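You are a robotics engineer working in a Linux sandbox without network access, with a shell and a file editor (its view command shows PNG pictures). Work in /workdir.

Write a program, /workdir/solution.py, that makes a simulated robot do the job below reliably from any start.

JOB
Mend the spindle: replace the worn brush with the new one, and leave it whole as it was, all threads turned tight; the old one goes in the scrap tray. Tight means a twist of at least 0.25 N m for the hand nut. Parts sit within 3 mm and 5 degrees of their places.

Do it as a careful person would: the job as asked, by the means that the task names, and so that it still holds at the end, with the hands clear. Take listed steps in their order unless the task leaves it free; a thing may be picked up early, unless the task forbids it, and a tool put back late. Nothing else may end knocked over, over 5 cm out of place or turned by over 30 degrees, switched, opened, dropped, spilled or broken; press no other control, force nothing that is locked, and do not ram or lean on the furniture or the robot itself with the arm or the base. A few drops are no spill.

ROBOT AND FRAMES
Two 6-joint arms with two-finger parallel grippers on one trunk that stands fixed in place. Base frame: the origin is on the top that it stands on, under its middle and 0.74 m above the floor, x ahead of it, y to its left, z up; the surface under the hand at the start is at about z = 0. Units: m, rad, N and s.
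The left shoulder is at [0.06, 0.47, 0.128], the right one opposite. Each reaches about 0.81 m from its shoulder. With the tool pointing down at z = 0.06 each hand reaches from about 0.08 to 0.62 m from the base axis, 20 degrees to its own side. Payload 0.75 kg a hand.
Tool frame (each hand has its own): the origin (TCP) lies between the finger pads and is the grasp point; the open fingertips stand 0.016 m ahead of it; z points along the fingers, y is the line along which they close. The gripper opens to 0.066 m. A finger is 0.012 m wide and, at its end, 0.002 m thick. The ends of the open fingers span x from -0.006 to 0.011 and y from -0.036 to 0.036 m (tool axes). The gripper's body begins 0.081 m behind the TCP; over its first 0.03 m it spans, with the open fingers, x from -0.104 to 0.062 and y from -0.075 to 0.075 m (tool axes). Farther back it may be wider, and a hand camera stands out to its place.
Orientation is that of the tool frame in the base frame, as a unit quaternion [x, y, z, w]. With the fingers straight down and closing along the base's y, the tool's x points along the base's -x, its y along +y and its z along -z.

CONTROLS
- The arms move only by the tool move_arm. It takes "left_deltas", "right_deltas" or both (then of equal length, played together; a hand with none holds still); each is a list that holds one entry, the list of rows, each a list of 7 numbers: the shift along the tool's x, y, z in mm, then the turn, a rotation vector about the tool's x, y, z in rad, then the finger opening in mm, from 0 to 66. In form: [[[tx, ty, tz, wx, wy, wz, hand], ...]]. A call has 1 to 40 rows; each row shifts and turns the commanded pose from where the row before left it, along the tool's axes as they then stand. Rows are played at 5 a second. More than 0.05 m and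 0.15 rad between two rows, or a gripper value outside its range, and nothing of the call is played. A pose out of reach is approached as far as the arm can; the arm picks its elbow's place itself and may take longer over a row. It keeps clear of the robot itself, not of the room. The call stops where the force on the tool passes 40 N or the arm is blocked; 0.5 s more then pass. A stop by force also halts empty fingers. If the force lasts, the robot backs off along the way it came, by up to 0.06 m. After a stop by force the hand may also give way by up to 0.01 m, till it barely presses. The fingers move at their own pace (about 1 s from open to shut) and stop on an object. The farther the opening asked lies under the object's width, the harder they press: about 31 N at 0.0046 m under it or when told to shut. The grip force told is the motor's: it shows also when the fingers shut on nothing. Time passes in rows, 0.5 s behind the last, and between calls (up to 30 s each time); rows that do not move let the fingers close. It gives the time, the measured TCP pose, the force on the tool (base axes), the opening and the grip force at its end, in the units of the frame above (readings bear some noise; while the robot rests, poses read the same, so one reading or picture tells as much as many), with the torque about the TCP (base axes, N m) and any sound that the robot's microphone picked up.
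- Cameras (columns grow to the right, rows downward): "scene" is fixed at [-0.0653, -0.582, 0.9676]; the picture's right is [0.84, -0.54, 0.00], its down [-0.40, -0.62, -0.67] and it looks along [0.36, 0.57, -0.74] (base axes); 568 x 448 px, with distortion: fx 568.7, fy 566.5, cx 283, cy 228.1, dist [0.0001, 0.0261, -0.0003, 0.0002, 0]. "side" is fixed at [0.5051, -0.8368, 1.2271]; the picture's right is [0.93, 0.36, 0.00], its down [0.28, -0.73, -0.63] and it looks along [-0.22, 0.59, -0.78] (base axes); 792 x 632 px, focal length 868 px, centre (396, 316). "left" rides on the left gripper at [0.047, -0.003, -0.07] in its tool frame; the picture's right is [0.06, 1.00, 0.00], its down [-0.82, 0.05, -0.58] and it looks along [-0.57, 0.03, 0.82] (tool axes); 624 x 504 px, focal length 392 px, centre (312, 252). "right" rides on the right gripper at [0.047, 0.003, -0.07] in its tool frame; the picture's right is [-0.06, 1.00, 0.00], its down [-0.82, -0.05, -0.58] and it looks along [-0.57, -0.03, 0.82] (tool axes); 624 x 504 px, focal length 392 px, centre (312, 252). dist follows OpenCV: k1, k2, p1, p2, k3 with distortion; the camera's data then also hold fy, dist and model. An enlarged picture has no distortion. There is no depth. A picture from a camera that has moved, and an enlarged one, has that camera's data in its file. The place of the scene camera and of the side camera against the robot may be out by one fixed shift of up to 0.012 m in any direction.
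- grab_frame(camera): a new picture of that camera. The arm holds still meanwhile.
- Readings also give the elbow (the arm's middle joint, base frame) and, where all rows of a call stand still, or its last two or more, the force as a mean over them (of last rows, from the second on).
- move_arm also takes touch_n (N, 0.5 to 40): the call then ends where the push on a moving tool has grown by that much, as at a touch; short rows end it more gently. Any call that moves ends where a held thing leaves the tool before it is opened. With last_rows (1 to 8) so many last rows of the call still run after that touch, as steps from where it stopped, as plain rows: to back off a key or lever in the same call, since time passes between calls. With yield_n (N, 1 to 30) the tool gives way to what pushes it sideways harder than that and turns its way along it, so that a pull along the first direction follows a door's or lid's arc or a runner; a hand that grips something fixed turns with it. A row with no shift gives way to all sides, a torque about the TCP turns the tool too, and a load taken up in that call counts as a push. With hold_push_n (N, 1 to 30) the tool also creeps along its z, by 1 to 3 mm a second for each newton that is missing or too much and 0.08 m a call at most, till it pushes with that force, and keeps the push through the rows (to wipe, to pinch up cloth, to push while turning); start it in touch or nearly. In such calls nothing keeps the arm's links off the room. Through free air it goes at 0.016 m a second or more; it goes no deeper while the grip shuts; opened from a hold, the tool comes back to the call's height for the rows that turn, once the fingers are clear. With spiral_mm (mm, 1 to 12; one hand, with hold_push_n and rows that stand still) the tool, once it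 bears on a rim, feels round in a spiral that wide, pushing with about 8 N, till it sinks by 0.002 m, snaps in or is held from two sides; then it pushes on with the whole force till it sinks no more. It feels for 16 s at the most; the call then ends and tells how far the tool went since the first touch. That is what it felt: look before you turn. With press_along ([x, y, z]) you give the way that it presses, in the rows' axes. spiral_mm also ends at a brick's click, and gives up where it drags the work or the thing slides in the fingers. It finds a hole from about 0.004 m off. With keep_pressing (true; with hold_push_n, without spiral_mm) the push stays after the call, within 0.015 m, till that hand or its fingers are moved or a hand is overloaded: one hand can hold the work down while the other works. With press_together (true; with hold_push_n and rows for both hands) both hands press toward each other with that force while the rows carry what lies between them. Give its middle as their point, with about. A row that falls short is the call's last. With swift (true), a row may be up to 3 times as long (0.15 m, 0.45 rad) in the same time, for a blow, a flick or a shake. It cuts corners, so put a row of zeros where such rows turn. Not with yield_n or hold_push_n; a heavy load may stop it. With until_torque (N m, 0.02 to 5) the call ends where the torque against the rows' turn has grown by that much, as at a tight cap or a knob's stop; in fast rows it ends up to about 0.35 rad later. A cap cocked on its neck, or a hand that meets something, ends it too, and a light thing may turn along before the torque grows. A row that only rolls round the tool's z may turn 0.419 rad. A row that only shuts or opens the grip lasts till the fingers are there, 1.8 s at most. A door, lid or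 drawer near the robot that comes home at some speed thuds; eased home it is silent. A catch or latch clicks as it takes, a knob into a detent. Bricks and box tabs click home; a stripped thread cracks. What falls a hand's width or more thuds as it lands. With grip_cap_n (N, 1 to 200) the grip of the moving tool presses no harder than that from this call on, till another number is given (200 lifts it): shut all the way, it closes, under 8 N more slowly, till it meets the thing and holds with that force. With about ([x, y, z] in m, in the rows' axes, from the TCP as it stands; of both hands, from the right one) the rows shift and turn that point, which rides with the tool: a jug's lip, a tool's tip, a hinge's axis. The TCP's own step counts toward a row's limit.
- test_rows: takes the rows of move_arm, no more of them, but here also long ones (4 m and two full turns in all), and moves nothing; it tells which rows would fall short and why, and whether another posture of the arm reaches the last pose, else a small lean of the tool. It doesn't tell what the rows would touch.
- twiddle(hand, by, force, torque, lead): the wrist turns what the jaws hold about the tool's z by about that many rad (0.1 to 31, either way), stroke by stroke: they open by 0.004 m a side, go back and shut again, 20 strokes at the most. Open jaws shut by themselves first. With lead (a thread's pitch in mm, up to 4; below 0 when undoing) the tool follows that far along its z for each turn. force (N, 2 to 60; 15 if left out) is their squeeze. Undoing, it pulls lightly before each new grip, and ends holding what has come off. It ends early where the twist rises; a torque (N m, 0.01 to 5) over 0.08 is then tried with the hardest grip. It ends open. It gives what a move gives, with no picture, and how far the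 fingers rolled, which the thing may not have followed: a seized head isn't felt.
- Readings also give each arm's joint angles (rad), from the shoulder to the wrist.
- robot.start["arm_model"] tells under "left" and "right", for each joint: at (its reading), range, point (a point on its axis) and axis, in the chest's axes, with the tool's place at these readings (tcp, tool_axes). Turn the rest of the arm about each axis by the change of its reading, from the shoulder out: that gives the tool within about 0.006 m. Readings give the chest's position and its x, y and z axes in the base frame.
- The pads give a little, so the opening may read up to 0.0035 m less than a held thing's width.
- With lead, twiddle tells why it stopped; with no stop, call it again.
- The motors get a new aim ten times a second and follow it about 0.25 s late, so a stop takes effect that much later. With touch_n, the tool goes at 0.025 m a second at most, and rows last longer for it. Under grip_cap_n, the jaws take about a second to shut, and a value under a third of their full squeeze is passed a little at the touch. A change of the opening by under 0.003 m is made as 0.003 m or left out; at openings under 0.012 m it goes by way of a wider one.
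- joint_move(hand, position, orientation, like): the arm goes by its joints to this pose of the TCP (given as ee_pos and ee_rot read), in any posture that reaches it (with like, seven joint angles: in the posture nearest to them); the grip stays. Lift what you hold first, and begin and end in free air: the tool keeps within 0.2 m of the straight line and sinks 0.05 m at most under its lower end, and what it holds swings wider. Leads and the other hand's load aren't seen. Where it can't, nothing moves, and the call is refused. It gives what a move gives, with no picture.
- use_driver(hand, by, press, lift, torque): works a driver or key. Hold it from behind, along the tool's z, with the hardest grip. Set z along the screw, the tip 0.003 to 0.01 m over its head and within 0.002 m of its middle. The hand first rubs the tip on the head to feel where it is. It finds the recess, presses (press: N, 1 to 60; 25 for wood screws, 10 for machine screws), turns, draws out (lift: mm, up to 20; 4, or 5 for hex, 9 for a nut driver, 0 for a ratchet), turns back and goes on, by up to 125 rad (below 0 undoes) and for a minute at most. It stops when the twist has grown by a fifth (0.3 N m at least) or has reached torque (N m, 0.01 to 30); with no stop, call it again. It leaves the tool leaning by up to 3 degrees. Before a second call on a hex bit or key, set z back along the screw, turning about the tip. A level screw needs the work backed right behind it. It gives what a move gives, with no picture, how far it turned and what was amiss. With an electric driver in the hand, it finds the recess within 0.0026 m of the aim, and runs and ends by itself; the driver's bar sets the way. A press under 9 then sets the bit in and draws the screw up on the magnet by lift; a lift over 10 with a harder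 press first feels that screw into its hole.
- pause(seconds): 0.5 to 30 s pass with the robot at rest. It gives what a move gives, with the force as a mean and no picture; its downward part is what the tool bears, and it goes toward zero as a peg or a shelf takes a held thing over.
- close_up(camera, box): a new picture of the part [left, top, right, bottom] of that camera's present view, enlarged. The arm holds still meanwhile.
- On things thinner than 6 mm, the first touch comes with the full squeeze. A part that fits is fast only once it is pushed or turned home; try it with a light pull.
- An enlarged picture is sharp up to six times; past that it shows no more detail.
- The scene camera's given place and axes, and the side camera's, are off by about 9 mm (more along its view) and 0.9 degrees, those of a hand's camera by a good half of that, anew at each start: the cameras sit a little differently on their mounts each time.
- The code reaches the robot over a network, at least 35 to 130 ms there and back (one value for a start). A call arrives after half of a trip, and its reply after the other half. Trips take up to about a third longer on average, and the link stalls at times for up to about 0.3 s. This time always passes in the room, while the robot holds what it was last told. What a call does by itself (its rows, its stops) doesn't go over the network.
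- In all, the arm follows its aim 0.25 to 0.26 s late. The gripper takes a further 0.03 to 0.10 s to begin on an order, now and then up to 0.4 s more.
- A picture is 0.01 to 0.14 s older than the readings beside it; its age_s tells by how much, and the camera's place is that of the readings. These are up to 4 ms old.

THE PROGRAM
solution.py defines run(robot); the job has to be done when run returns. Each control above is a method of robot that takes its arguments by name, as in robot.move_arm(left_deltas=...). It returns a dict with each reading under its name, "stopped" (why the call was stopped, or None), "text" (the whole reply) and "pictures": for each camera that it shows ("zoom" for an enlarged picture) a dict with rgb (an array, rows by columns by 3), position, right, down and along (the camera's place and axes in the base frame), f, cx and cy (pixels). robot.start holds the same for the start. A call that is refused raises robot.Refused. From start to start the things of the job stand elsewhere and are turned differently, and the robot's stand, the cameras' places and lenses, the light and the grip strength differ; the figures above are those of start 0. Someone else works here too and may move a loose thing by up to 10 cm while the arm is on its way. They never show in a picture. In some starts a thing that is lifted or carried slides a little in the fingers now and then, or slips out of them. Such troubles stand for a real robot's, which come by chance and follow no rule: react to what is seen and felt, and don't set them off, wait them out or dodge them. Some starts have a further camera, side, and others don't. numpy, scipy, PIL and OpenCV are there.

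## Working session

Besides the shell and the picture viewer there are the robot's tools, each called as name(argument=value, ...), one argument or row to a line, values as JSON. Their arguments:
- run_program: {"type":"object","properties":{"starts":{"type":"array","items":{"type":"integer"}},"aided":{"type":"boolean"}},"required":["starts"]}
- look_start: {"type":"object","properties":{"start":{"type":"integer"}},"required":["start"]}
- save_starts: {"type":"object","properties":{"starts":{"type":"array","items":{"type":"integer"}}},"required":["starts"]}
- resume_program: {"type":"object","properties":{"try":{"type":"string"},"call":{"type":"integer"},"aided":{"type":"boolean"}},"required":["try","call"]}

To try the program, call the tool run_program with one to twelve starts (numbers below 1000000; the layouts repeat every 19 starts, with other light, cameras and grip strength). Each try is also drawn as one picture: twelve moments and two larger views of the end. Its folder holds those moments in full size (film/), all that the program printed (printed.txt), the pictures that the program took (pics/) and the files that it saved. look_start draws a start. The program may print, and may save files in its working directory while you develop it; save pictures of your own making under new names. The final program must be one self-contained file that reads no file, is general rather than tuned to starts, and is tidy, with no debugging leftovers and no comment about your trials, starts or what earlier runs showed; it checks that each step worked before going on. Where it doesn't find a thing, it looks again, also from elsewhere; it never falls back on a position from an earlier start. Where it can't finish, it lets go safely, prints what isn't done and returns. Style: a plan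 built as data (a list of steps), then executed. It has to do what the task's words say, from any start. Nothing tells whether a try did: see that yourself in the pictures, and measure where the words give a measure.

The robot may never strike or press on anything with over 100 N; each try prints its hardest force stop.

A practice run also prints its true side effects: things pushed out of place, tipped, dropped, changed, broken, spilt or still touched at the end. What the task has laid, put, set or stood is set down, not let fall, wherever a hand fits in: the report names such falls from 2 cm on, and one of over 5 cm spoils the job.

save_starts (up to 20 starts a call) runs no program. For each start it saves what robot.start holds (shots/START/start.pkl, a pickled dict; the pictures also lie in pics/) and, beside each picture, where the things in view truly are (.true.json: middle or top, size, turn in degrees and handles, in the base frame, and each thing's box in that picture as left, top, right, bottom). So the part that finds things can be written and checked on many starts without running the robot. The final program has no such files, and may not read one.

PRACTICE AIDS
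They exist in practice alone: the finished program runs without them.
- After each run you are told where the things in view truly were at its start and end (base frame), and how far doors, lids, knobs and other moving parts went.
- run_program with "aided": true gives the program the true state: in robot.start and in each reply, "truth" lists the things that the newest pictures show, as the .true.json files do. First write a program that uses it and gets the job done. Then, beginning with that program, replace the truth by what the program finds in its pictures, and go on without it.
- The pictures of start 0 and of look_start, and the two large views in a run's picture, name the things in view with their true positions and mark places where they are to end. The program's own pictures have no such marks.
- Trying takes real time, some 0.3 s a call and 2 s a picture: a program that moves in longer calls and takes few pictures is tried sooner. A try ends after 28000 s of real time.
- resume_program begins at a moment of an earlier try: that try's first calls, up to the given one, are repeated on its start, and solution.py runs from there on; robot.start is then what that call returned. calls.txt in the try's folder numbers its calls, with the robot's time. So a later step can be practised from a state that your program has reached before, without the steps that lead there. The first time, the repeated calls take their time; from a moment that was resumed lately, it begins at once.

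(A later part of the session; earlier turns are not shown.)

View /workdir/tmp/a.jpg

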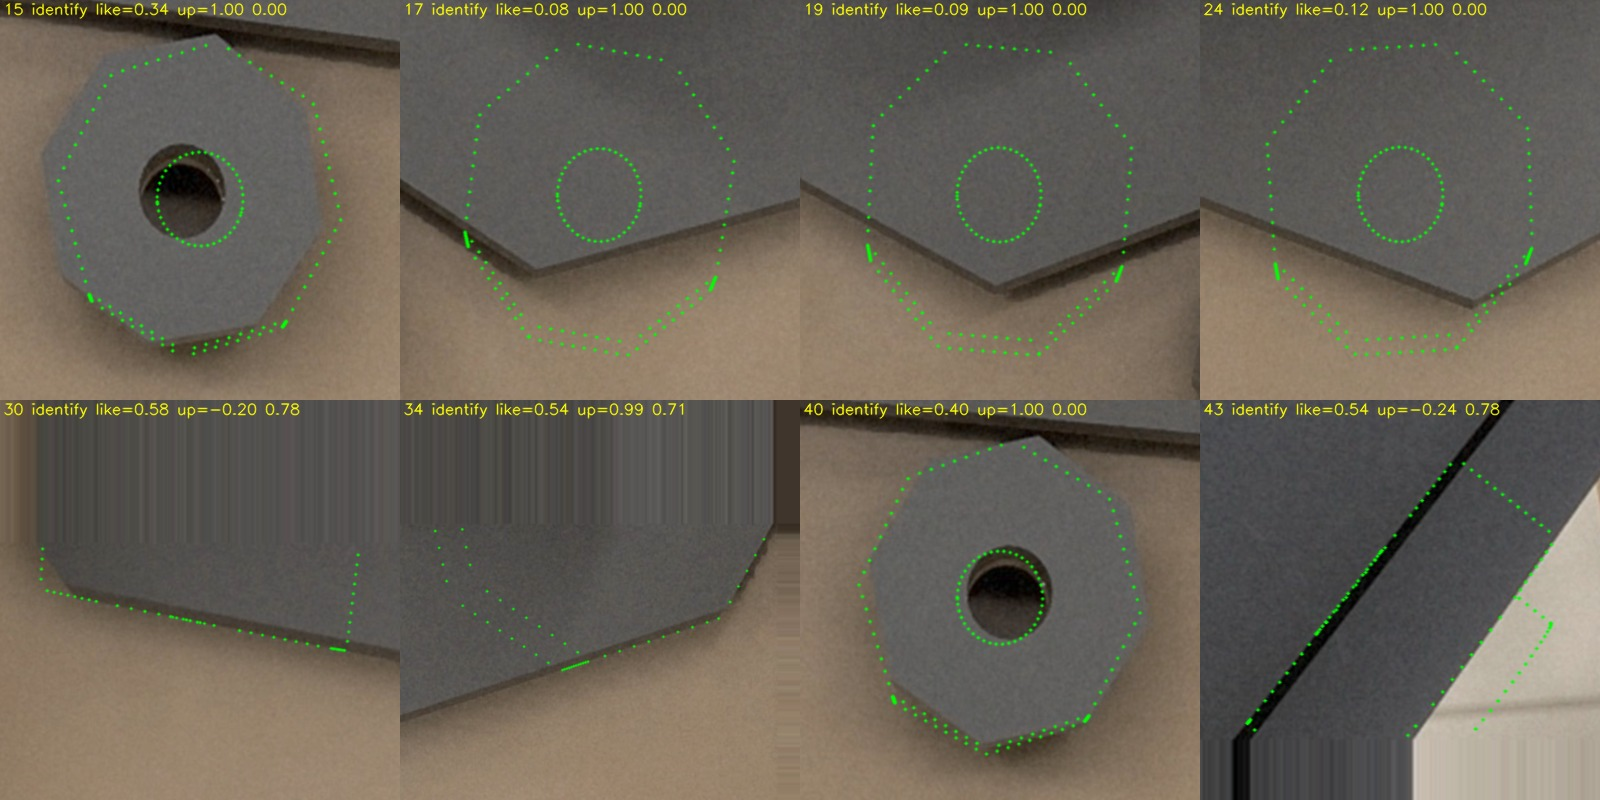

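```bash
cd /workdir && ls && ls src dev && wc -l src/* && cat src/a_head.py src/b_model.py
```

```text
dev
pics
runs
shots
solution.py
src
start0
tmp
dev:
base.py
cal.py
cal2.py
dbg.py
dev.py
e1.py
e10.py
e11.py
e12.py
e13.py
e2.py
e3.py
e4.py
e5.py
e6.py
e7.py
e8.py
e9.py
ed.py
ent.py
fing0.py
fit0.py
fr.py
g2.py
geom.py
ins.py
kin.py
kin2.py
lay.py
lg.sh
mk.sh
mont.py
mv.py
t1.py
t2.py
t20.py
t3.py
t4.py
t5.py
t6.py
t7.py
t8.py
vr.py
x1.py

src:
a_head.py
b_model.py
c_vision.py
d_arm.py
e_job.py
   72 src/a_head.py
  120 src/b_model.py
  411 src/c_vision.py
  305 src/d_arm.py
  926 src/e_job.py
 1834 total
"""Replace the worn brush on the spindle.

The arm nearer to the spindle undoes the hand nut and lays it aside, with the parts over the brush.
The other arm sets the worn brush in the scrap tray and slides the new one on. Then the parts go back
in their order, and the nut is turned tight. Things are found by fitting models of them to the pictures
of the hand cameras; from these fits each arm also learns how its readings err. PLAN lists the steps.
"""
from contextlib import suppress

import cv2
import numpy as np
from scipy.spatial.transform import Rotation

MM = 0.001
UP = np.array([0.0, 0.0, 1.0])


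# ---------------------------------------------------------------- geometry

def unit(v):
    return v / (np.linalg.norm(v, axis=-1, keepdims=True) + 1e-12)


def turn(rotvec):
    return Rotation.from_rotvec(rotvec).as_matrix()


def rotvec(matrix):
    return Rotation.from_matrix(matrix).as_rotvec()


def swing(a, b):
    """The smallest rotation that takes direction a to direction b."""
    axis = np.cross(a, b)
    return turn(unit(axis) * np.arctan2(np.linalg.norm(axis), a @ b))


def heading(angle):
    return np.array([np.cos(angle), np.sin(angle), 0.0])


def flat(v):
    return np.array([v[0], v[1], 0.0])


class Pose:
    """A place p and axes R. a @ b chains poses; a(points) maps points."""

    def __init__(self, p=(0, 0, 0), R=None):
        self.p = np.array(p, float)
        self.R = np.eye(3) if R is None else np.array(R, float)

    def __matmul__(self, other):
        return Pose(self(other.p), self.R @ other.R)

    def __call__(self, points):
        return np.asarray(points) @ self.R.T + self.p

    @property
    def inv(self):
        return Pose(-self.R.T @ self.p, self.R.T)

    @property
    def axis(self):
        return self.R[:, 2]

    def raised(self, height):
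        return Pose(self.p + height * self.axis, self.R)

    def shifted(self, offset):
        return Pose(self.p + offset, self.R)


# ---------------------------------------------------------------- the parts

BLACK, GREY, CREAM, RED = (38, 37, 36), (56, 55, 53), (165, 160, 135), (140, 50, 52)
STEEL, BRASS, BLUE = (150, 150, 150), (150, 105, 25), (45, 70, 105)
WOOD, STRAW, BRISTLE = (160, 114, 66), (152, 116, 66), (112, 84, 46)
TABLE, YELLOW, HOLE = (122, 96, 72), (165, 125, 20), (30, 24, 18)


class Solid:
    """An upright cylinder, or an eight-sided prism, of a part (sizes in mm)."""

    def __init__(self, radius, low, high, colour, crisp=True, sides=0):
        self.radius, self.low, self.high = radius * MM, low * MM, high * MM
        self.colour, self.crisp, self.sides = colour, crisp, sides


def hub(colour):
    return [Solid(25.3, -0.1, 17.9, colour), Solid(18.1, 17.9, 30.5, colour), Solid(6.1, -0.2, 30.6, HOLE)]


def brush(bristles, core, wood):
    return [Solid(50, 2, 14.5, bristles, False), Solid(43, 1.7, 16.2, core, False), Solid(24.9, 0, 1.7, wood),
            Solid(24.9, 16.2, 18.1, wood), Solid(18.1, 18.1, 30.5, wood), Solid(6.1, -0.2, 30.6, HOLE)]


SHAPES = {
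    "base": [Solid(55, 0, 10, BLUE, False), Solid(22, 10, 34, BLUE, False),
             Solid(22, 34, 40, STEEL), Solid(5.8, 40, 177, STEEL), Solid(4.5, 177, 180, STEEL)],
    "worn brush": brush(BLACK, GREY, BLACK),
    "new brush": brush(BRISTLE, STRAW, WOOD),
    "spacer": [Solid(19, 0, 14.1, BRASS), Solid(6.2, -0.1, 14.2, HOLE)],
    "felt disc": [Solid(51, 0, 17.7, RED), *hub(BLACK)],
    "cotton mop": [Solid(51, 0, 17.7, CREAM), *hub(BLACK)],
    "clamp flange": [Solid(28.5, 0, 4, STEEL), Solid(15.7, 4, 16.9, STEEL), Solid(6.2, -0.1, 17, HOLE)],
    "hand nut": [Solid(11.7, 0, 5.9, STEEL), Solid(20.6, 5.9, 20.5, BLACK, sides=8),
                 Solid(6.2, -0.1, 20.6, HOLE)],
}
SEAT = {"base": 0.0, "worn brush": 40.2 * MM, "new brush": 40.2 * MM, "spacer": 70.8 * MM,
        "felt disc": 85 * MM, "cotton mop": 115.5 * MM, "clamp flange": 146 * MM,
        "hand nut": 162.9 * MM}


def stack_shape(names):
    """The solids of the base and of these parts, seated on it."""
    return [Solid(s.radius / MM, (s.low + SEAT[n]) / MM, (s.high + SEAT[n]) / MM,
                  s.colour, s.crisp, s.sides)
            for n in ["base", *names] for s in SHAPES[n]]


def hull(solids):
    """Some points round the rims of the solids."""
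    return np.array([s.radius * heading(a) + UP * z for s in solids
                     for z in (s.low, s.high) for a in np.arange(8) * np.pi / 4])


def cast(solids, origin, rays, up):
    """For each ray in the solids' frame: the distance to the first hit, and its colour lit from up."""
    origin = np.broadcast_to(origin, rays.shape)
    depth = np.full(len(rays), np.inf)
    colour = np.zeros((len(rays), 3))
    safe = np.where(np.abs(rays[:, 2]) < 1e-9, 1e-9, rays[:, 2])
    a = (rays[:, :2] ** 2).sum(1) + 1e-12
    b = (origin[:, :2] * rays[:, :2]).sum(1)
    c = (origin[:, :2] ** 2).sum(1)
    for s in solids:
        if s.sides:
            angles = (np.arange(s.sides // 2) + 0.5) * 2 * np.pi / s.sides
            normals = np.array([np.cos(angles), np.sin(angles)])
            half = s.radius * np.cos(np.pi / s.sides)
            speed, start = rays[:, :2] @ normals + 1e-12, origin[:, :2] @ normals
            t0, t1 = (-half - start) / speed, (half - start) / speed
            enter, leave = np.minimum(t0, t1).max(1), np.maximum(t0, t1).min(1)
        else:
            root = np.sqrt(np.maximum(b * b - a * (c - s.radius ** 2), 0))
            enter, leave = (-b - root) / a, (-b + root) / a
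        z0, z1 = (s.low - origin[:, 2]) / safe, (s.high - origin[:, 2]) / safe
        cap = np.minimum(z0, z1)
        first = np.maximum(enter, cap)
        hit = (first < np.minimum(leave, np.maximum(z0, z1))) & (first > 0) & (first < depth)
        outward = unit((origin[hit] + first[hit, None] * rays[hit])[:, :2])
        lit = np.where(cap[hit] > enter[hit], -np.sign(safe[hit]) * up[2], outward @ up[:2])
        depth[hit] = first[hit]
        colour[hit] = (0.73 + 0.26 * lit[:, None]) * s.colour
    return depth, colour


def outline(solids, eye):
    """Points and tangents on the rims of the solids and on their sides as seen from eye."""
    points, tangents = [], []

    def segment(a, b, count):
        u = (np.arange(count)[:, None] + 1.0) / (count + 1)
        points.append(a + u * (b - a))
        tangents.append(np.tile(unit(b - a), (count, 1)))

    for s in solids:
        if not s.crisp:
            continue
        low, high = UP * s.low, UP * s.high
        count = int(np.clip((s.high - s.low) / (1.2 * MM), 0, 50))
        if s.sides:
            corners = [s.radius * heading(2 * np.pi * k / s.sides) for k in range(s.sides + 1)]
            for a, b in zip(corners, corners[1:]):
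                segment(a + low, b + low, 8)
                segment(a + high, b + high, 8)
                segment(a + low, a + high, count)
            continue
        angles = np.linspace(0, 2 * np.pi, int(30 + 2000 * s.radius), endpoint=False)
        ring = np.c_[np.cos(angles), np.sin(angles), 0 * angles]
        for level in (low, high):
            points.append(s.radius * ring + level)
            tangents.append(np.cross(UP, ring))
        away = np.hypot(eye[0], eye[1])
        if away > 1.2 * s.radius and count:
            for sign in (-1, 1):
                side = s.radius * heading(np.arctan2(eye[1], eye[0]) + sign * np.arccos(s.radius / away))
                segment(side + low, side + high, count)
    return np.vstack(points), np.vstack(tangents)
```

```bash
cd /workdir && cat src/c_vision.py
```

```text
# ---------------------------------------------------------------- seeing

def tones(rgb):
    """Log brightness and two log colour ratios: a colour cast only shifts them."""
    r, g, b = np.moveaxis(np.log(np.asarray(rgb, np.float32) + 12), -1, 0)
    return np.stack([(r + g + b) / 3, 2.5 * (r - g), 1.5 * (g - b)], -1)


class View:
    """A picture with its camera. free marks the pixels that the own fingers leave open."""

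    def __init__(self, picture, pose=None):
        self.f, self.centre = picture["f"], np.array([picture["cx"], picture["cy"]])
        self.rgb = np.ascontiguousarray(picture["rgb"][..., :3])
        if picture.get("dist") is not None:
            def lens(fy):
                return np.array([[self.f, 0, self.centre[0]], [0, fy, self.centre[1]], [0, 0, 1]])
            self.rgb = cv2.undistort(self.rgb, lens(picture.get("fy", self.f)),
                                     np.array(picture["dist"], float), None, lens(self.f))
        axes = np.c_[picture["right"], picture["down"], picture["along"]]
        self.pose = pose or Pose(picture["position"], turn(rotvec(axes)))
        self.size = np.array(self.rgb.shape[1::-1])
        self.free = np.ones(self.rgb.shape[:2], np.uint8)
        self.soft = np.sqrt(cv2.GaussianBlur(self.rgb.astype(np.float32), (0, 0), 0.9) + 4)

    def project(self, points):
        local = self.pose.inv(points)
        return self.centre + self.f * local[..., :2] / np.maximum(local[..., 2:], 1e-3)

    def rays(self, pixels):
        xy = (np.asarray(pixels, float) - self.centre) / self.f
        return unit(np.concatenate([xy, np.ones_like(xy[..., :1])], -1)) @ self.pose.R.T

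    def on_plane(self, pixels, height):
        rays = self.rays(pixels)
        return self.pose.p + rays * (height - self.pose.p[2]) / np.minimum(rays[..., 2:], -1e-3)

    def shows(self, pixels, margin=3):
        inside = np.all((pixels > margin) & (pixels < self.size - margin), -1)
        x, y = np.moveaxis(np.clip(pixels, 0, self.size - 1).astype(int), -1, 0)
        return inside & (self.free[y, x] > 0)

    def sample(self, pixels):
        x, y = np.moveaxis((pixels - 0.5).astype(np.float32), -1, 0)
        return cv2.remap(self.soft, x.copy(), y.copy(), cv2.INTER_LINEAR, borderMode=cv2.BORDER_REPLICATE)

    def normals(self, points, tangents):
        along = unit(self.project(points + 1e-4 * tangents) - self.project(points))
        return np.c_[along[:, 1], -along[:, 0]]

    def find_edges(self, pixels, normals, reach, sign):
        """The offset along each normal of the best edge (brighter ahead where sign > 0).
        A long search is blurred, so that it passes over fine lines."""
        pitch = max(0.5, reach / 12)
        count = int(np.ceil(reach / pitch)) + 3
        steps = np.arange(-count, count + 1) * pitch
        line = self.sample(pixels[:, None] + steps[:, None] * normals[:, None])
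        if reach > 4:
            line = cv2.GaussianBlur(line, (9, 1), reach / pitch / 8, borderType=cv2.BORDER_REPLICATE)
        change, steps = line[:, 2:] - line[:, :-2], steps[1:-1]
        power = np.linalg.norm(change, axis=2)
        peak = (power[:, 1:-1] >= power[:, :-2]) & (power[:, 1:-1] > power[:, 2:])
        peak &= change[:, 1:-1].sum(2) * sign[:, None] >= 0
        score = peak * np.minimum(power[:, 1:-1], 2.5) * np.exp(-(steps[1:-1] / reach) ** 2)
        best, rows = score.argmax(1) + 1, np.arange(len(score))
        before, at, after = (power[rows, best + k] for k in (-1, 0, 1))
        offset = steps[best] + 0.5 * pitch * (before - after) / np.minimum(before - 2 * at + after, -1e-6)
        return offset, (score.max(1) > 0) & (at > 0.2)


def paint(view, pixels, things, floor=None):
    """Distance and expected colour at these pixels for things = [(solids, pose), ...]."""
    rays = view.rays(pixels)
    depth, colour = np.full(len(rays), np.inf), np.zeros((len(rays), 3))
    owner = np.full(len(rays), -1)
    if floor is not None:
        colour[:] = floor
    for k, (solids, pose) in enumerate(things):
        d, c = cast(solids, pose.inv(view.pose.p), rays @ pose.R, UP @ pose.R)
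        nearer = d < depth
        depth[nearer], colour[nearer], owner[nearer] = d[nearer], c[nearer], k
    return depth, colour, owner


def model_edges(view, solids, pose, others=()):
    """The edges of a part that this view should show: points, pixels, normals, contrast sign."""
    local, tangents = outline(solids, pose.inv(view.pose.p))
    pixels = view.project(pose(local))
    keep = view.shows(pixels)
    local, tangents, pixels = local[keep], tangents[keep], pixels[keep]
    points = pose(local)
    normals = view.normals(points, tangents @ pose.R.T)
    away = np.linalg.norm(points - view.pose.p, axis=1)
    things = [(solids, pose), *others]
    gap = normals * 0.25 * MM * view.f / away[:, None]
    d0, c0, k0 = paint(view, pixels - gap, things)
    d1, c1, k1 = paint(view, pixels + gap, things)
    seen = (paint(view, pixels, things)[0] > away - 1.5 * MM) & (np.maximum(d0, d1) > away - 1.5 * MM)
    known = (k0 >= 0) & (k1 >= 0)
    contrast = tones(c1) - tones(c0)
    keep = seen & ((k0 == 0) | (k1 == 0)) & (~known | (np.linalg.norm(contrast, axis=1) > 0.15))
    sign = np.where(known & (np.abs(contrast[:, 0]) > 0.55), np.sign(contrast[:, 0]), 0)
    return local[keep], pixels[keep], normals[keep], sign[keep]


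def nudged(pose, x, pivot):
    """pose shifted by x[:3] (mm) and turned by x[3:] (degrees) about its own point pivot."""
    R = pose.R @ turn(np.radians(x[3:]))
    return Pose(pose(pivot + x[:3] * MM) - R @ pivot, R)


def solve(residuals, x, spread, scale, rounds=4):
    """Robust least squares from x, with a prior of this spread about zero."""
    prior = np.diag(1.0 / np.asarray(spread, float) ** 2)
    for _ in range(rounds):
        r = residuals(x)
        J = np.stack([(residuals(x + 1e-3 * e) - r) / 1e-3 for e in np.eye(len(x))], 1)
        weight = 0.5 / (1 + (r / scale) ** 2)
        information = J.T @ (J * weight[:, None]) + prior
        x = x - np.linalg.solve(information, J.T @ (weight * r) + prior @ x)
    return x, np.sqrt(np.diag(np.linalg.inv(information)))


class Fit:
    """A measured pose, the share of the expected edges found there, and its uncertainty."""

    def __init__(self, pose, share, count, spread):
        self.pose, self.share, self.count, self.spread = pose, share, count, spread

    def good(self, share=0.5):
        return self.share >= share and self.count >= 25


def track(view, solids, pose, shift, lean, others=(), reach=2.5):
    """Pull a part's model onto the edges in the view. shift (mm) and lean (degrees) are the
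    doubt in the given pose; reach (mm) is how far the first edge search goes."""
    pivot = UP * np.mean([s.high for s in solids if s.crisp])
    spin = 30.0 if any(s.sides for s in solids) else 1e-3
    x, doubt = np.zeros(6), np.full(6, np.inf)
    for share in (1, 1, 1, 0.7, 0.5, 0.3, 0.15, 0)[0 if reach > 2 else 2:]:
        now = nudged(pose, x, pivot)
        local, pixels, normals, sign = model_edges(view, solids, now, others)
        if len(local) < 12:
            return Fit(pose, 0.0, 0, doubt)
        per_mm = MM * view.f / np.linalg.norm(now(pivot) - view.pose.p)
        offset, found = view.find_edges(pixels, normals, max(2.0, share * reach * per_mm, 0.4 * per_mm), sign)
        if found.sum() < 12:
            return Fit(pose, 0.0, 0, doubt)
        local, target, normals = local[found], (pixels + offset[:, None] * normals)[found], normals[found]

        def residuals(y):
            return ((view.project(nudged(pose, y, pivot)(local)) - target) * normals).sum(1) / max(1.0, per_mm / 3)

        x, doubt = solve(residuals, x, [shift] * 3 + [lean, lean, spin], 0.5 + reach * share)
    close = int((np.abs(residuals(x)) < 1.0).sum())
    return Fit(nudged(pose, x, pivot), close / len(found), close, doubt)


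def match(view, solids, pose, reach, others=(), floor=TABLE, zooms=(0.9, 1.0, 1.1)):
    """Slide a drawing of the part over the picture, up to reach (m) from pose.
    Gives the best place and its correlation."""
    corners = pose(hull(solids))
    middle = corners.mean(0)
    away = np.linalg.norm(middle - view.pose.p)
    pixels = view.project(corners)
    step = max(1.0, np.sqrt(np.prod(np.ptp(pixels, axis=0))) / 70)
    size = np.round(view.size / step).astype(int)
    step = view.size / size
    free = cv2.resize(view.free.astype(np.float32), tuple(size), interpolation=cv2.INTER_AREA)
    image = tones(cv2.resize(view.rgb, tuple(size), interpolation=cv2.INTER_AREA))
    span = int(min(reach * view.f / away / step[0], size.max())) + 1
    best = (-1.0, pose)
    for zoom in zooms:
        trial = pose.shifted((middle - view.pose.p) * (zoom - 1))
        box = view.project(corners + trial.p - pose.p) / step
        low = np.maximum(box.min(0) - 8, -span).astype(int)
        high = np.minimum(box.max(0) + 8, size + span).astype(int)
        if np.any(high - low < 8):
            continue
        grid = np.stack(np.meshgrid(np.arange(low[0], high[0]), np.arange(low[1], high[1])), -1)
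        _, colour, owner = paint(view, (grid.reshape(-1, 2) + 0.5) * step, [(solids, trial), *others], floor)
        owner = owner.reshape(grid.shape[:2])
        drawing = cv2.GaussianBlur(tones(colour.reshape(*owner.shape, 3)), (0, 0), 0.6)
        weight = (owner == 0).astype(np.float32)
        rim = cv2.dilate(weight, cv2.getStructuringElement(cv2.MORPH_ELLIPSE, (13, 13)))
        weight = np.maximum(weight, 0.7 * rim * ((owner > 0) | (floor is not None))).astype(np.float32)
        if weight.sum() < 30:
            continue
        shift = np.float32([[1, 0, span - low[0]], [0, 1, span - low[1]]])
        window = tuple(high - low + 2 * span)
        valid, scene = cv2.warpAffine(free, shift, window), cv2.warpAffine(image, shift, window)

        def slide(a, b):
            return cv2.matchTemplate(np.float32(a), np.float32(b), cv2.TM_CCORR).astype(float)

        area = np.maximum(slide(valid, weight), 1e-3)
        cross = seen = drawn = 0
        for k in range(3):
            a, b = scene[..., k] - image[..., k].mean(), drawing[..., k] - drawing[..., k].mean()
            sum_a, sum_b = slide(valid * a, weight), slide(valid, weight * b)
            cross += slide(valid * a, weight * b) - sum_a * sum_b / area
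            seen += slide(valid * a * a, weight) - sum_a ** 2 / area
            drawn += slide(valid, weight * b * b) - sum_b ** 2 / area
        seen, drawn = np.maximum(seen, 1e-3 * area), np.maximum(drawn, 1e-3 * area)
        score = cross / np.maximum(np.sqrt(seen * drawn), 0.4 * (seen + drawn))
        score *= np.minimum(1, area / (0.5 * weight.sum())) * (area > 0.2 * weight.sum())
        y, x = np.unravel_index(score.argmax(), score.shape)
        if score[y, x] > best[0]:
            centre = view.project(middle)
            R = swing(view.rays(centre), view.rays(centre + (np.array([x, y]) - span) * step))
            moved = middle + trial.p - pose.p - view.pose.p
            best = (float(score[y, x]), trial.shifted(R @ moved - moved))
    return best[1], best[0]


def refine(view, solids, pose, others=()):
    """The best fit from near pose. Close rims are easily taken for each other, so it starts
    from several depths and heights."""
    ray = unit(pose(UP * max(s.high for s in solids) / 2) - view.pose.p)
    fits = []
    for depth, height in [(0, 0), (4, 0), (-4, 0), (2, -2), (8, -2), (-2, -3), (2, 2), (8, 1)]:
        fit = track(view, solids, pose.shifted(ray * depth * MM).raised(height * MM), 5, 2, others,
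                    1.5 if fits else 2.5)
        fits.append(track(view, solids, fit.pose, 30, 15, others, 1.5))
        if len(fits) >= 3 and any(fit.good(0.85) for fit in fits):
            break
    return max(fits, key=lambda fit: fit.share)


def locate(view, solids, guess, reach, others=(), floor=None):
    """The pose of a part that stands upright within reach (m) of guess."""
    near = refine(view, solids, guess, others) if reach <= 5 * MM else None
    if near and near.good(0.75):
        return near
    pose, _ = match(view, solids, guess, max(reach, 0.02), others, floor)
    pose, _ = match(view, solids, pose, 0.01, others, floor, (0.95, 1.0, 1.05))
    for _ in range(2):
        fit = track(view, solids, pose, 20, 5, others, 5)
        pose = fit.pose
        if fit.good(0.65):
            break
    fit = refine(view, solids, pose, others)
    return near if near and near.share > fit.share else fit


def identify(view, solids, guesses, reach, others):
    """In which of these poses a part lies, within reach (m), or whether it leans on something from one
    of them. Gives the fit, or None if the part is not there."""
    def rated(starts):
        fits = [locate(view, solids, pose, 0.01, others, TABLE) for pose in starts]
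        return [(fit, match(view, solids, fit.pose, 0, others, zooms=(1.0,))[1]) for fit in fits]

    def doubt(pose):
        """A part is likelier to rest on the table than over or under it."""
        return min(abs(pose(hull(solids))[:, 2].min() - 3 * MM) / 0.04, 0.3)

    def best(items):
        """By the edges found, by the colours, and by how it rests."""
        most = max(fit.count for fit, _ in items) + 1
        return items[np.argmax([fit.share * np.sqrt(fit.count / most) + likeness - doubt(fit.pose)
                                for fit, likeness in items])]

    rough = sorted((match(view, solids, guess, reach, others) for guess in guesses),
                   key=lambda item: doubt(item[0]) / 3 - item[1])
    items = rated([pose for pose, score in rough[:4] if score > 0.25])
    if not items:
        return None
    fit, _ = best(items)
    if not fit.good(0.8) or doubt(fit.pose) > 0.25:
        middle = UP * max(s.high for s in solids) / 2
        items += rated([nudged(pose, np.r_[0, 0, 0, 22 * heading(k * np.pi / 3)], middle)
                        for pose, score in rough[:2] if score > 0.4 for k in range(6)])
    fit, likeness = best(items)
    return fit if fit.good(0.55) and likeness > 0.4 and fit.share + likeness > 1.25 else None


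def candidates(view, solids, rests=(Pose(),)):
    """Places on the table where this view may show a part, lying in one of these poses:
    [(correlation, place), ...]."""
    found, middle = [], UP * max(s.high for s in solids) / 2
    for rest in rests:
        for u in np.stack(np.meshgrid(np.arange(5) + 0.5, np.arange(4) + 0.5), -1).reshape(-1, 2) / [5, 4]:
            guess = flat(view.on_plane(u * view.size, rest(middle)[2]))
            if on_bench(guess, 0.15):
                cell = 0.75 * view.size[0] / 5 / view.f * np.linalg.norm(guess - view.pose.p)
                for reach in (cell, 0.02):
                    pose, score = match(view, solids, rest.shifted(guess), reach, zooms=(1.0,))
                    guess = flat(view.on_plane(view.project(pose(middle)), rest(middle)[2]))
                    if score < 0.3 or not on_bench(guess):
                        break
                else:
                    found.append((score, guess))
    return sorted(found, key=lambda item: -item[0])


def mask_things(view, things):
    """Blank out the things that are known already."""
    grid = np.stack(np.meshgrid(*(np.arange(2, size, 4) for size in view.size)), -1)
    vacant = paint(view, grid.reshape(-1, 2), things)[2].reshape(grid.shape[:2]) < 0
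    view.free *= cv2.resize(vacant.astype(np.uint8), tuple(view.size), interpolation=cv2.INTER_NEAREST)


# The table within the arms' reach, as a grid of cells.
CELL = 5 * MM
BENCH = np.stack(np.meshgrid(np.arange(-0.1, 0.75, CELL), np.arange(-0.95, 0.95, CELL), [0.0]), -1)[:, :, 0]
TRAY_SIDE, TRAY_RIM, TRAY_FLOOR = 0.15, 0.026, 0.004


def on_bench(point, margin=0.0):
    return bool(np.all((point[:2] > BENCH[0, 0, :2] - margin) & (point[:2] < BENCH[-1, -1, :2] + margin)))


def cell_of(points):
    """The index of the cells under these points."""
    index = np.round((points - BENCH[0, 0]) / CELL).astype(int)
    return np.clip(index[..., 1], 0, BENCH.shape[0] - 1), np.clip(index[..., 0], 0, BENCH.shape[1] - 1)


def bench_tones(view, height=0.0):
    """For each cell: its tones at this height less those of the bare table, and whether it shows."""
    pixels = view.project(BENCH + UP * height)
    shown = view.shows(pixels) & (view.pose.inv(BENCH)[..., 2] > 0.05)
    seen = tones(view.sample(pixels) ** 2 - 4)
    brown = shown & (np.linalg.norm((seen - tones(TABLE))[..., 1:], axis=-1) < 0.35)
    return seen - (np.median(seen[brown], 0) if brown.sum() > 200 else tones(TABLE)), shown


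def is_bare(tone):
    return (np.linalg.norm(tone[..., 1:], axis=-1) < 0.15) & (tone[..., 0] > -0.7) & (tone[..., 0] < 0.3)


def is_yellow(tone):
    return (tone[..., 2] > 0.6) & (np.abs(tone[..., 1]) < 0.45)


def is_white(tone):
    return (tone[..., 0] > 0.3) & (tone[..., 1] < -0.15)


def clearance(blocked):
    """For each cell, how far it is to the nearest patch of blocked cells."""
    patches = cv2.morphologyEx(blocked.astype(np.uint8), cv2.MORPH_OPEN, np.ones((2, 2), np.uint8))
    return np.minimum(cv2.distanceTransform(1 - patches, cv2.DIST_L2, 5) * CELL, 1.0)


def find_tray(view):
    """The middle of the yellow square in this view, and the share of it that shows."""
    (foot, foot_shown), (rim, rim_shown) = bench_tones(view, 0.003), bench_tones(view, TRAY_RIM - 0.003)
    evidence = np.float32(foot_shown & rim_shown & is_yellow(foot) & is_yellow(rim))
    evidence -= foot_shown & is_bare(foot) | rim_shown & is_bare(rim)
    offsets = np.stack(np.mgrid[-22:23, -22:23], -1) * CELL
    scores = []
    for angle in np.radians(np.arange(0, 90, 5)):
        square = np.abs(offsets @ turn(UP * angle)[:2, :2]).max(-1) < TRAY_SIDE / 2
        scores.append(cv2.filter2D(evidence, -1, np.float32(square / square.sum()), borderType=cv2.BORDER_CONSTANT))
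    score = np.max(scores, 0)
    return BENCH[score > score.max() - 0.015].mean(0), float(score.max())


# One finger at a closed grip, in tool axes (mm): the tip's corners, and points back along its edges.
TIP_NEAR, TIP_FAR, TIP_OUTER = np.array([[6.9, 0, 16], [-3.1, 0, 16.1], [6.9, 1.55, 16]]) * MM
BACK_FAR, BACK_OUTER = np.array([[-11.8, 0, -36], [19.1, 12.75, -31]]) * MM


def finger_corners(opening, sign):
    corners = np.array([BACK_FAR, TIP_FAR, TIP_NEAR, TIP_OUTER, BACK_OUTER])
    return (corners + [0, opening / 2, 0]) * [1, sign, 1]


def mask_fingers(view, tool, opening):
    for sign in (-1, 1):
        corners = finger_corners(opening, sign)
        back = corners[[4, 0]] + [[0, sign * 0.03, -0.01], [0, sign * 0.03, -0.01]]
        polygon = view.project(tool(np.vstack([corners, back])))
        cv2.fillPoly(view.free, [np.clip(polygon, -2e4, 2e4).astype(np.int32)], 0)
    view.free = cv2.erode(view.free, np.ones((3, 3), np.uint8), iterations=int(1 + view.f / 200))


def fit_mount(picture, opening, mount):
    """The hand camera's true pose in the tool frame, from the outline of the fingers in its picture."""
    view, points, tangents, outward = View(picture, mount), [], [], []
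    for sign in (-1, 1):
        corners = finger_corners(opening, sign)
        for a, b, count in zip(corners, corners[1:], (30, 16, 2, 30)):
            points.append(np.linspace(a, b, count + 2)[1:-1])
            tangents.append(np.tile(unit(b - a), (count, 1)))
            outward += [sign] * count
    points, tangents, outward = np.vstack(points), np.vstack(tangents), np.array(outward)

    keep = view.shows(view.project(points), 25)
    normals = (view.normals(points, tangents) * outward[:, None])[keep]
    light = np.log(view.soft.sum(2))
    offsets = np.mgrid[-15:15.1:0.75, -15:15.1:0.75, -16:16.1:2].reshape(3, -1).T
    local = mount.inv(points[keep])[None] - offsets[:, None] * MM
    pixels = view.centre + view.f * local[..., :2] / local[..., 2:]
    out, inside = (np.clip(pixels + k * normals, 0, view.size - 1).astype(int) for k in (3.5, -3.5))
    step = light[out[..., 1], out[..., 0]] - light[inside[..., 1], inside[..., 0]]
    x = np.r_[offsets[np.clip(step, -0.1, 0.3).mean(1).argmax()], 0, 0, 0]
    for reach in (7, 5, 3, 2, 2):
        view.pose = nudged(mount, x, np.zeros(3))
        pixels, normals = view.project(points), view.normals(points, tangents)
        offset, found = view.find_edges(pixels, normals, reach, outward)
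        found &= view.shows(pixels)

        def residuals(y):
            view.pose = nudged(mount, y, np.zeros(3))
            return 2 * (((view.project(points) - pixels) * normals).sum(1) - offset)[found]

        x, _ = solve(residuals, x, [5, 5, 5, 0.6, 0.6, 0.6], reach / 2.5)
    return nudged(mount, x, np.zeros(3))
```

```bash
cd /workdir && cat src/d_arm.py
```

```text
# ---------------------------------------------------------------- the arms

OPEN = 66.0
DOWNWARD = np.diag([-1.0, 1.0, -1.0])


class Trouble(Exception):
    """A step did not work."""


class OutOfReach(Trouble):
    """The arm can't follow a move."""


def aim(yaw, tilt):
    """Tool axes that point down, tilted by tilt toward the heading yaw."""
    return turn(UP * yaw) @ turn([0, -tilt, 0]) @ DOWNWARD


def lattice(*spans):
    return np.stack(np.meshgrid(*spans), -1).reshape(-1, 3) * MM


# Points on the outside of the open hand, in tool axes: fingers, camera, body and wrist.
HAND = np.vstack([lattice([-3, 7], [-35, 35], [16, 5]), lattice([-12, 19], [-45, -33, 33, 45], [-33]),
                  lattice([32, 62], [-15, 15], [-66]),
                  lattice(np.linspace(-125, 62, 14), np.linspace(-75, 75, 11), [-81, -111]),
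                  lattice([-45, 0, 45], [-45, -15, 15, 45], [-140, -170, -200, -230])])


class Chain:
    """The six joints of an arm, as its model tells them."""

    def __init__(self, model, chest):
        self.live = [k for k, axis in enumerate(model["axis"]) if any(axis)]
        self.at, self.limits, points, axes = (np.array(model[key], float)[self.live]
                                              for key in ("at", "range", "point", "axis"))
        self.points, self.axes = points + chest, unit(axes)
        self.end = Pose(chest + model["tcp"], turn(rotvec(np.transpose(model["tool_axes"]))))

    def frames(self, joints):
        """The tool's pose, and each joint's point and axis."""
        pose, points, axes = Pose(), [], []
        for point, axis, R in zip(self.points, self.axes, turn(self.axes * (joints - self.at)[:, None])):
            points.append(pose(point))
            axes.append(pose.R @ axis)
            pose = pose @ Pose(point - R @ point, R)
        return pose @ self.end, np.array(points), np.array(axes)


def leverage(tool, points, axes):
    """How a tool shifts and turns (its own axes) with each of the arm's errors: six joint offsets,
    two leans of its foot and three sags (degrees), a shift of the tool (mm) and a turn of
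    its camera (degrees)."""
    points, axes = np.r_[points, points[[0, 0]]], np.r_[axes, np.eye(3)[:2]]
    moved = np.cross(axes, tool.p - points)
    J = np.c_[moved @ tool.R, axes @ tool.R].T * np.radians(1)
    bent = [1, 2, 4]
    return np.c_[J, J[:, bent] * -moved[bent, 2] / 0.3, np.diag([MM] * 3 + [np.radians(1)] * 3)]


def corrected(read, levers, errors):
    twist = levers[:, :len(errors)] @ errors
    return read @ Pose(twist[:3], turn(twist[3:]))


ERROR_SPREAD = [0.5, 0.5, 0.5, 2.5, 2.5, 3, 0.6, 0.6, 0.3, 0.3, 0.3, 1, 1, 2, 0.7, 0.7, 0.7]


# The joints are soft. Each sags (rad for a metre of lever) and, when it moves, trails its aim
# by its friction (rad, and rad for a metre of lever).
SAG = np.array([0, 0.04, 0.018, 0.012, 0.012, 0])
FRICTION = np.array([[0.001, 0.0015, 0.007, 0.0015, 0.003, 0.0005], [0, 0.022, 0, 0, 0, 0]])


def dragged(drag, step):
    """Which way friction holds each joint back (-1 to 1) after it has moved by step."""
    return drag + (np.sign(step) - drag) * (1 - np.exp(-np.abs(step) / 0.004))


class Sighting:
    """An upright thing as a hand saw it, kept so that it can be placed anew with better errors."""

    def __init__(self, arm, fit, height):
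        self.read, self.levers, self.joints, self.height = arm.read_tool, arm.levers, arm.joints, height
        self.seen = corrected(self.read, self.levers, arm.errors).inv @ fit.pose
        away = np.linalg.norm(fit.pose(UP * height) - arm.camera.p)
        self.spread = np.r_[np.hypot(fit.spread[:3], 0.3 + 4 * away), np.hypot(fit.spread[[4, 3]], 0.2)]

    def pose(self, errors):
        return corrected(self.read, self.levers, errors) @ self.seen

    def place(self, errors):
        return self.pose(errors)(UP * self.height) - UP * self.height

    def misfit(self, errors, place):
        pose = self.pose(errors)
        shift = pose(UP * self.height) - UP * self.height - place
        return np.r_[shift / MM, np.degrees(pose.axis[:2])] / self.spread


class Arm:
    """One arm with its camera. It learns its own errors from what it sees, and its poses
    are corrected for them."""

    def __init__(self, robot, side):
        self.robot, self.side, self.fingers = robot, side, OPEN
        self.chain = Chain(robot.start["arm_model"][side], np.array(robot.start["chest position"]))
        self.shoulder = self.chain.points[1]
        self.errors, self.drag, self.spindle = np.zeros(len(ERROR_SPREAD)), np.zeros(6), None
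        self.spindle_sightings, self.table_sightings = [], []
        self.read(robot.start)
        self.lens = robot.start["pictures"][side]
        self.told_mount = self.read_tool.inv @ View(self.lens).pose
        self.mount = fit_mount(self.lens, self.opening, self.told_mount)

    def read(self, reply):
        def get(name):
            return reply[f"{self.side}_{name}"]
        self.read_tool = Pose(get("ee_pos"), Rotation.from_quat(get("ee_rot")).as_matrix())
        self.torque, self.opening = np.array(get("wrist_torque")), get("opening")
        self.joints = np.array(get("joint angles"))[self.chain.live]
        self.levers = leverage(*self.chain.frames(self.joints))
        return reply

    @property
    def tool(self):
        return corrected(self.read_tool, self.levers, self.errors[:-3])

    @property
    def camera(self):
        return corrected(self.read_tool, self.levers, self.errors) @ self.mount

    def learn(self):
        """Fit the arm's errors and the spindle's place to all that this hand has seen upright."""
        def residuals(x):
            place = self.spindle + np.r_[x[-2:], 0] * MM
            return np.concatenate([s.misfit(x[:-2], place) for s in self.spindle_sightings]
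                                  + [s.misfit(x[:-2], 0)[2:] for s in self.table_sightings])

        x, _ = solve(residuals, np.r_[self.errors, 0, 0], ERROR_SPREAD + [100, 100], 4.0, 3)
        self.errors, self.spindle = x[:-2], self.spindle + np.r_[x[-2:], 0] * MM

    def shaft(self):
        """The spindle's place, as seen from the postures most like the present one."""
        weights = [(0.02 + np.sum((s.joints - self.joints) ** 2 * [1, 1, 1, 1, 1, 0.1])) ** -2
                   / np.sum(s.spread[:2] ** 2) for s in self.spindle_sightings]
        return np.average([s.place(self.errors) for s in self.spindle_sightings], 0, weights)

    def bearing(self, point):
        return np.arctan2(point[1] - self.shoulder[1], point[0] - self.shoulder[0])

    def distance(self, point):
        return np.linalg.norm(flat(point - self.shoulder))

    def point(self, bearing, distance, height):
        return flat(self.shoulder) + distance * heading(bearing) + UP * height

    def look(self, point=None, radius=0.0):
        """A picture from the hand camera, enlarged about point if one is given."""
        size, f = np.array(self.lens["rgb"].shape[1::-1]), self.lens["f"]
        local = UP if point is None else self.camera.inv(point)
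        half = size / size[1] * max(f * radius / abs(local[2]), size[1] / 12)
        if point is None or half[1] > 0.45 * size[1]:
            picture = self.robot.grab_frame(camera=self.side)["pictures"][self.side]
        else:
            centre = np.array([self.lens["cx"], self.lens["cy"]]) + f * local[:2] / abs(local[2])
            centre = np.clip(centre, half, size - half)
            box = [int(v) for v in np.round(np.r_[centre - half, centre + half])]
            picture = self.robot.close_up(camera=self.side, box=box)["pictures"]["zoom"]
        view = View(picture)
        self.read_tool = view.pose @ self.told_mount.inv
        view.pose = self.camera
        mask_fingers(view, view.pose @ self.mount.inv, self.opening)
        return view

    def path(self, start, goal, stride):
        """Poses from start to goal that swing round the shoulder, as the arm does."""
        sweep = self.bearing(goal.p) - self.bearing(start.p)

        def about(angle):
            return Pose(self.shoulder, turn(UP * angle)) @ Pose(-self.shoulder)

        near = about(-sweep) @ goal
        twist = rotvec(start.R.T @ near.R)
        length = np.hypot(np.linalg.norm(near.p - start.p),
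                          sweep * max(self.distance(start.p), self.distance(goal.p)))
        count = int(max(1, np.ceil(length / stride), np.ceil((np.linalg.norm(twist) + abs(sweep)) / 0.12)))
        return [about(u * sweep) @ Pose(start.p + u * (near.p - start.p), start.R @ turn(u * twist))
                for u in np.arange(1, count + 1) / count]

    def reach(self, goal, joints, anchor):
        """The joints near these that bring the tool to goal."""
        weight = np.array([1, 1, 1, 0.2, 0.2, 0.2])
        low, high = self.chain.limits.T + [[0, 0, 0.25, 0, 0, 0], [0] * 6]
        for _ in range(15):
            read, points, axes = self.chain.frames(joints)
            tool = corrected(anchor @ read, leverage(read, points, axes), self.errors[:-3])
            miss = weight * np.r_[goal.p - tool.p, rotvec(goal.R @ tool.R.T)]
            J = weight[:, None] * np.c_[np.cross(axes, tool.p - points), axes].T
            step = np.linalg.solve(J.T @ J + 1e-6 * np.eye(6), J.T @ miss)
            if np.abs(step).max() < 2e-4:
                break
            joints = np.clip(joints + step / max(1, 4 * np.abs(step).max()), low, high)
        if np.linalg.norm(miss) > 8 * MM:
            raise OutOfReach(f"the {self.side} hand can't reach {np.round(goal.p, 2)}")
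        return joints

    def trace(self, goals, stride):
        """The joints along the way through these goals."""
        poses, postures = [self.tool], [self.joints]
        anchor = self.read_tool @ self.chain.frames(self.joints)[0].inv
        for goal in goals:
            poses += self.path(poses[-1], goal, stride)
        for pose in poses[1:]:
            postures.append(self.reach(pose, postures[-1], anchor))
        return np.array(postures)

    def softness(self, joints):
        """Each joint's sag and friction in this posture."""
        tool, points, axes = self.chain.frames(joints)
        lever = -np.cross(axes, tool.p - points)[:, 2]
        return SAG * lever, FRICTION[0] + FRICTION[1] * np.abs(lever)

    def rows(self, postures):
        """Rows that lead the joints through these postures, allowing for sag and friction.
        Gives the rows and the drag at their end."""
        drag, aims, rows = self.drag, [], []
        for step, joints in zip(np.diff(postures, axis=0, prepend=postures[:1]), postures):
            drag = dragged(drag, step)
            sag, friction = self.softness(joints)
            aims.append(self.chain.frames(joints - sag + drag * friction)[0])
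        for step in (a.inv @ b for a, b in zip(aims, aims[1:])):
            parts = int(1 + max(np.linalg.norm(step.p) / 0.048, np.linalg.norm(rotvec(step.R)) / 0.145))
            rows += [[*(step.p / MM / parts), *(rotvec(step.R) / parts), self.fingers]] * parts
        return rows, drag

    def still(self, count):
        return [[0, 0, 0, 0, 0, 0, self.fingers]] * count

    def play(self, rows, **options):
        """Play the rows; gives the reason if the call was stopped."""
        for first in range(0, len(rows), 40):
            chunk, before = [[float(v) for v in row] for row in rows[first:first + 40]], self.joints
            reply = self.read(self.robot.move_arm(**{f"{self.side}_deltas": [chunk]}, **options))
            self.drag = dragged(self.drag, self.joints - before)
            if reply["stopped"]:
                return reply["stopped"]
        return None

    def move(self, *goals, stride=0.03, **options):
        postures = self.trace(goals, stride)
        rows, drag = self.rows(postures)
        stopped = self.play(rows + self.still(1), **options)
        if not stopped:
            stuck = np.exp(-np.abs(np.diff(postures, axis=0)).sum(0) / 0.01)
            self.drag = np.clip(drag + stuck * (postures[-1] - self.joints) / self.softness(self.joints)[1], -1, 1)
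        return stopped

    def drawn_in(self, bearing, tilt=0.0):
        return Pose(self.point(bearing, 0.2, 0.33), aim(bearing, tilt))

    def unwind(self):
        """Go by the joints to the drawn-in pose, however the wrist is twisted."""
        bearing = float(self.bearing(self.tool.p))
        goal, like = self.drawn_in(bearing), [bearing, *self.robot.start[f"{self.side}_joint angles"][1:]]
        self.read(self.robot.joint_move(hand=self.side, position=goal.p.tolist(), like=like,
                                        orientation=Rotation.from_matrix(goal.R).as_quat().tolist()))

    def miss(self, goal):
        """How far (m) the tool is from goal, with its lean counted in and its heading left out."""
        tool = self.tool
        return np.linalg.norm(np.r_[goal.p - tool.p, 0.05 * rotvec(goal.R @ tool.R.T)[:2]])

    def settle(self, goal, within=1.0 * MM, tries=4):
        """Correct for the joints' sag and friction till the tool is at goal."""
        for _ in range(tries):
            if self.miss(goal) < within:
                break
            self.move(goal)

    def downward(self):
        """The way straight down, in the axes of the rows."""
        start, end = (self.chain.frames(joints)[0] for joints in self.trace([self.tool.shifted(-0.02 * UP)], 0.04))
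        return [float(v) for v in unit(start.inv(end.p))]

    def press(self, force, rows, **options):
        """Through the rows, creep straight down till the tool pushes with this force."""
        return self.play(rows, hold_push_n=force, press_along=self.downward(), **options)

    def roll_rows(self, angle, step=0.41, rise=0.0):
        """Rows that turn a downward tool by angle about the vertical, and raise it."""
        count = int(np.ceil(abs(angle) / step))
        return [[0, 0, -rise / MM / count, 0, 0, -angle / count, self.fingers]] * count

    @property
    def roll(self):
        """How far the wrist has turned a downward tool about the vertical."""
        return self.joints[5] * np.sign(self.chain.axes[5] @ -self.chain.end.axis)

    def grip(self, opening, **options):
        self.fingers = float(opening)
        return self.play(self.still(1), **options)
```

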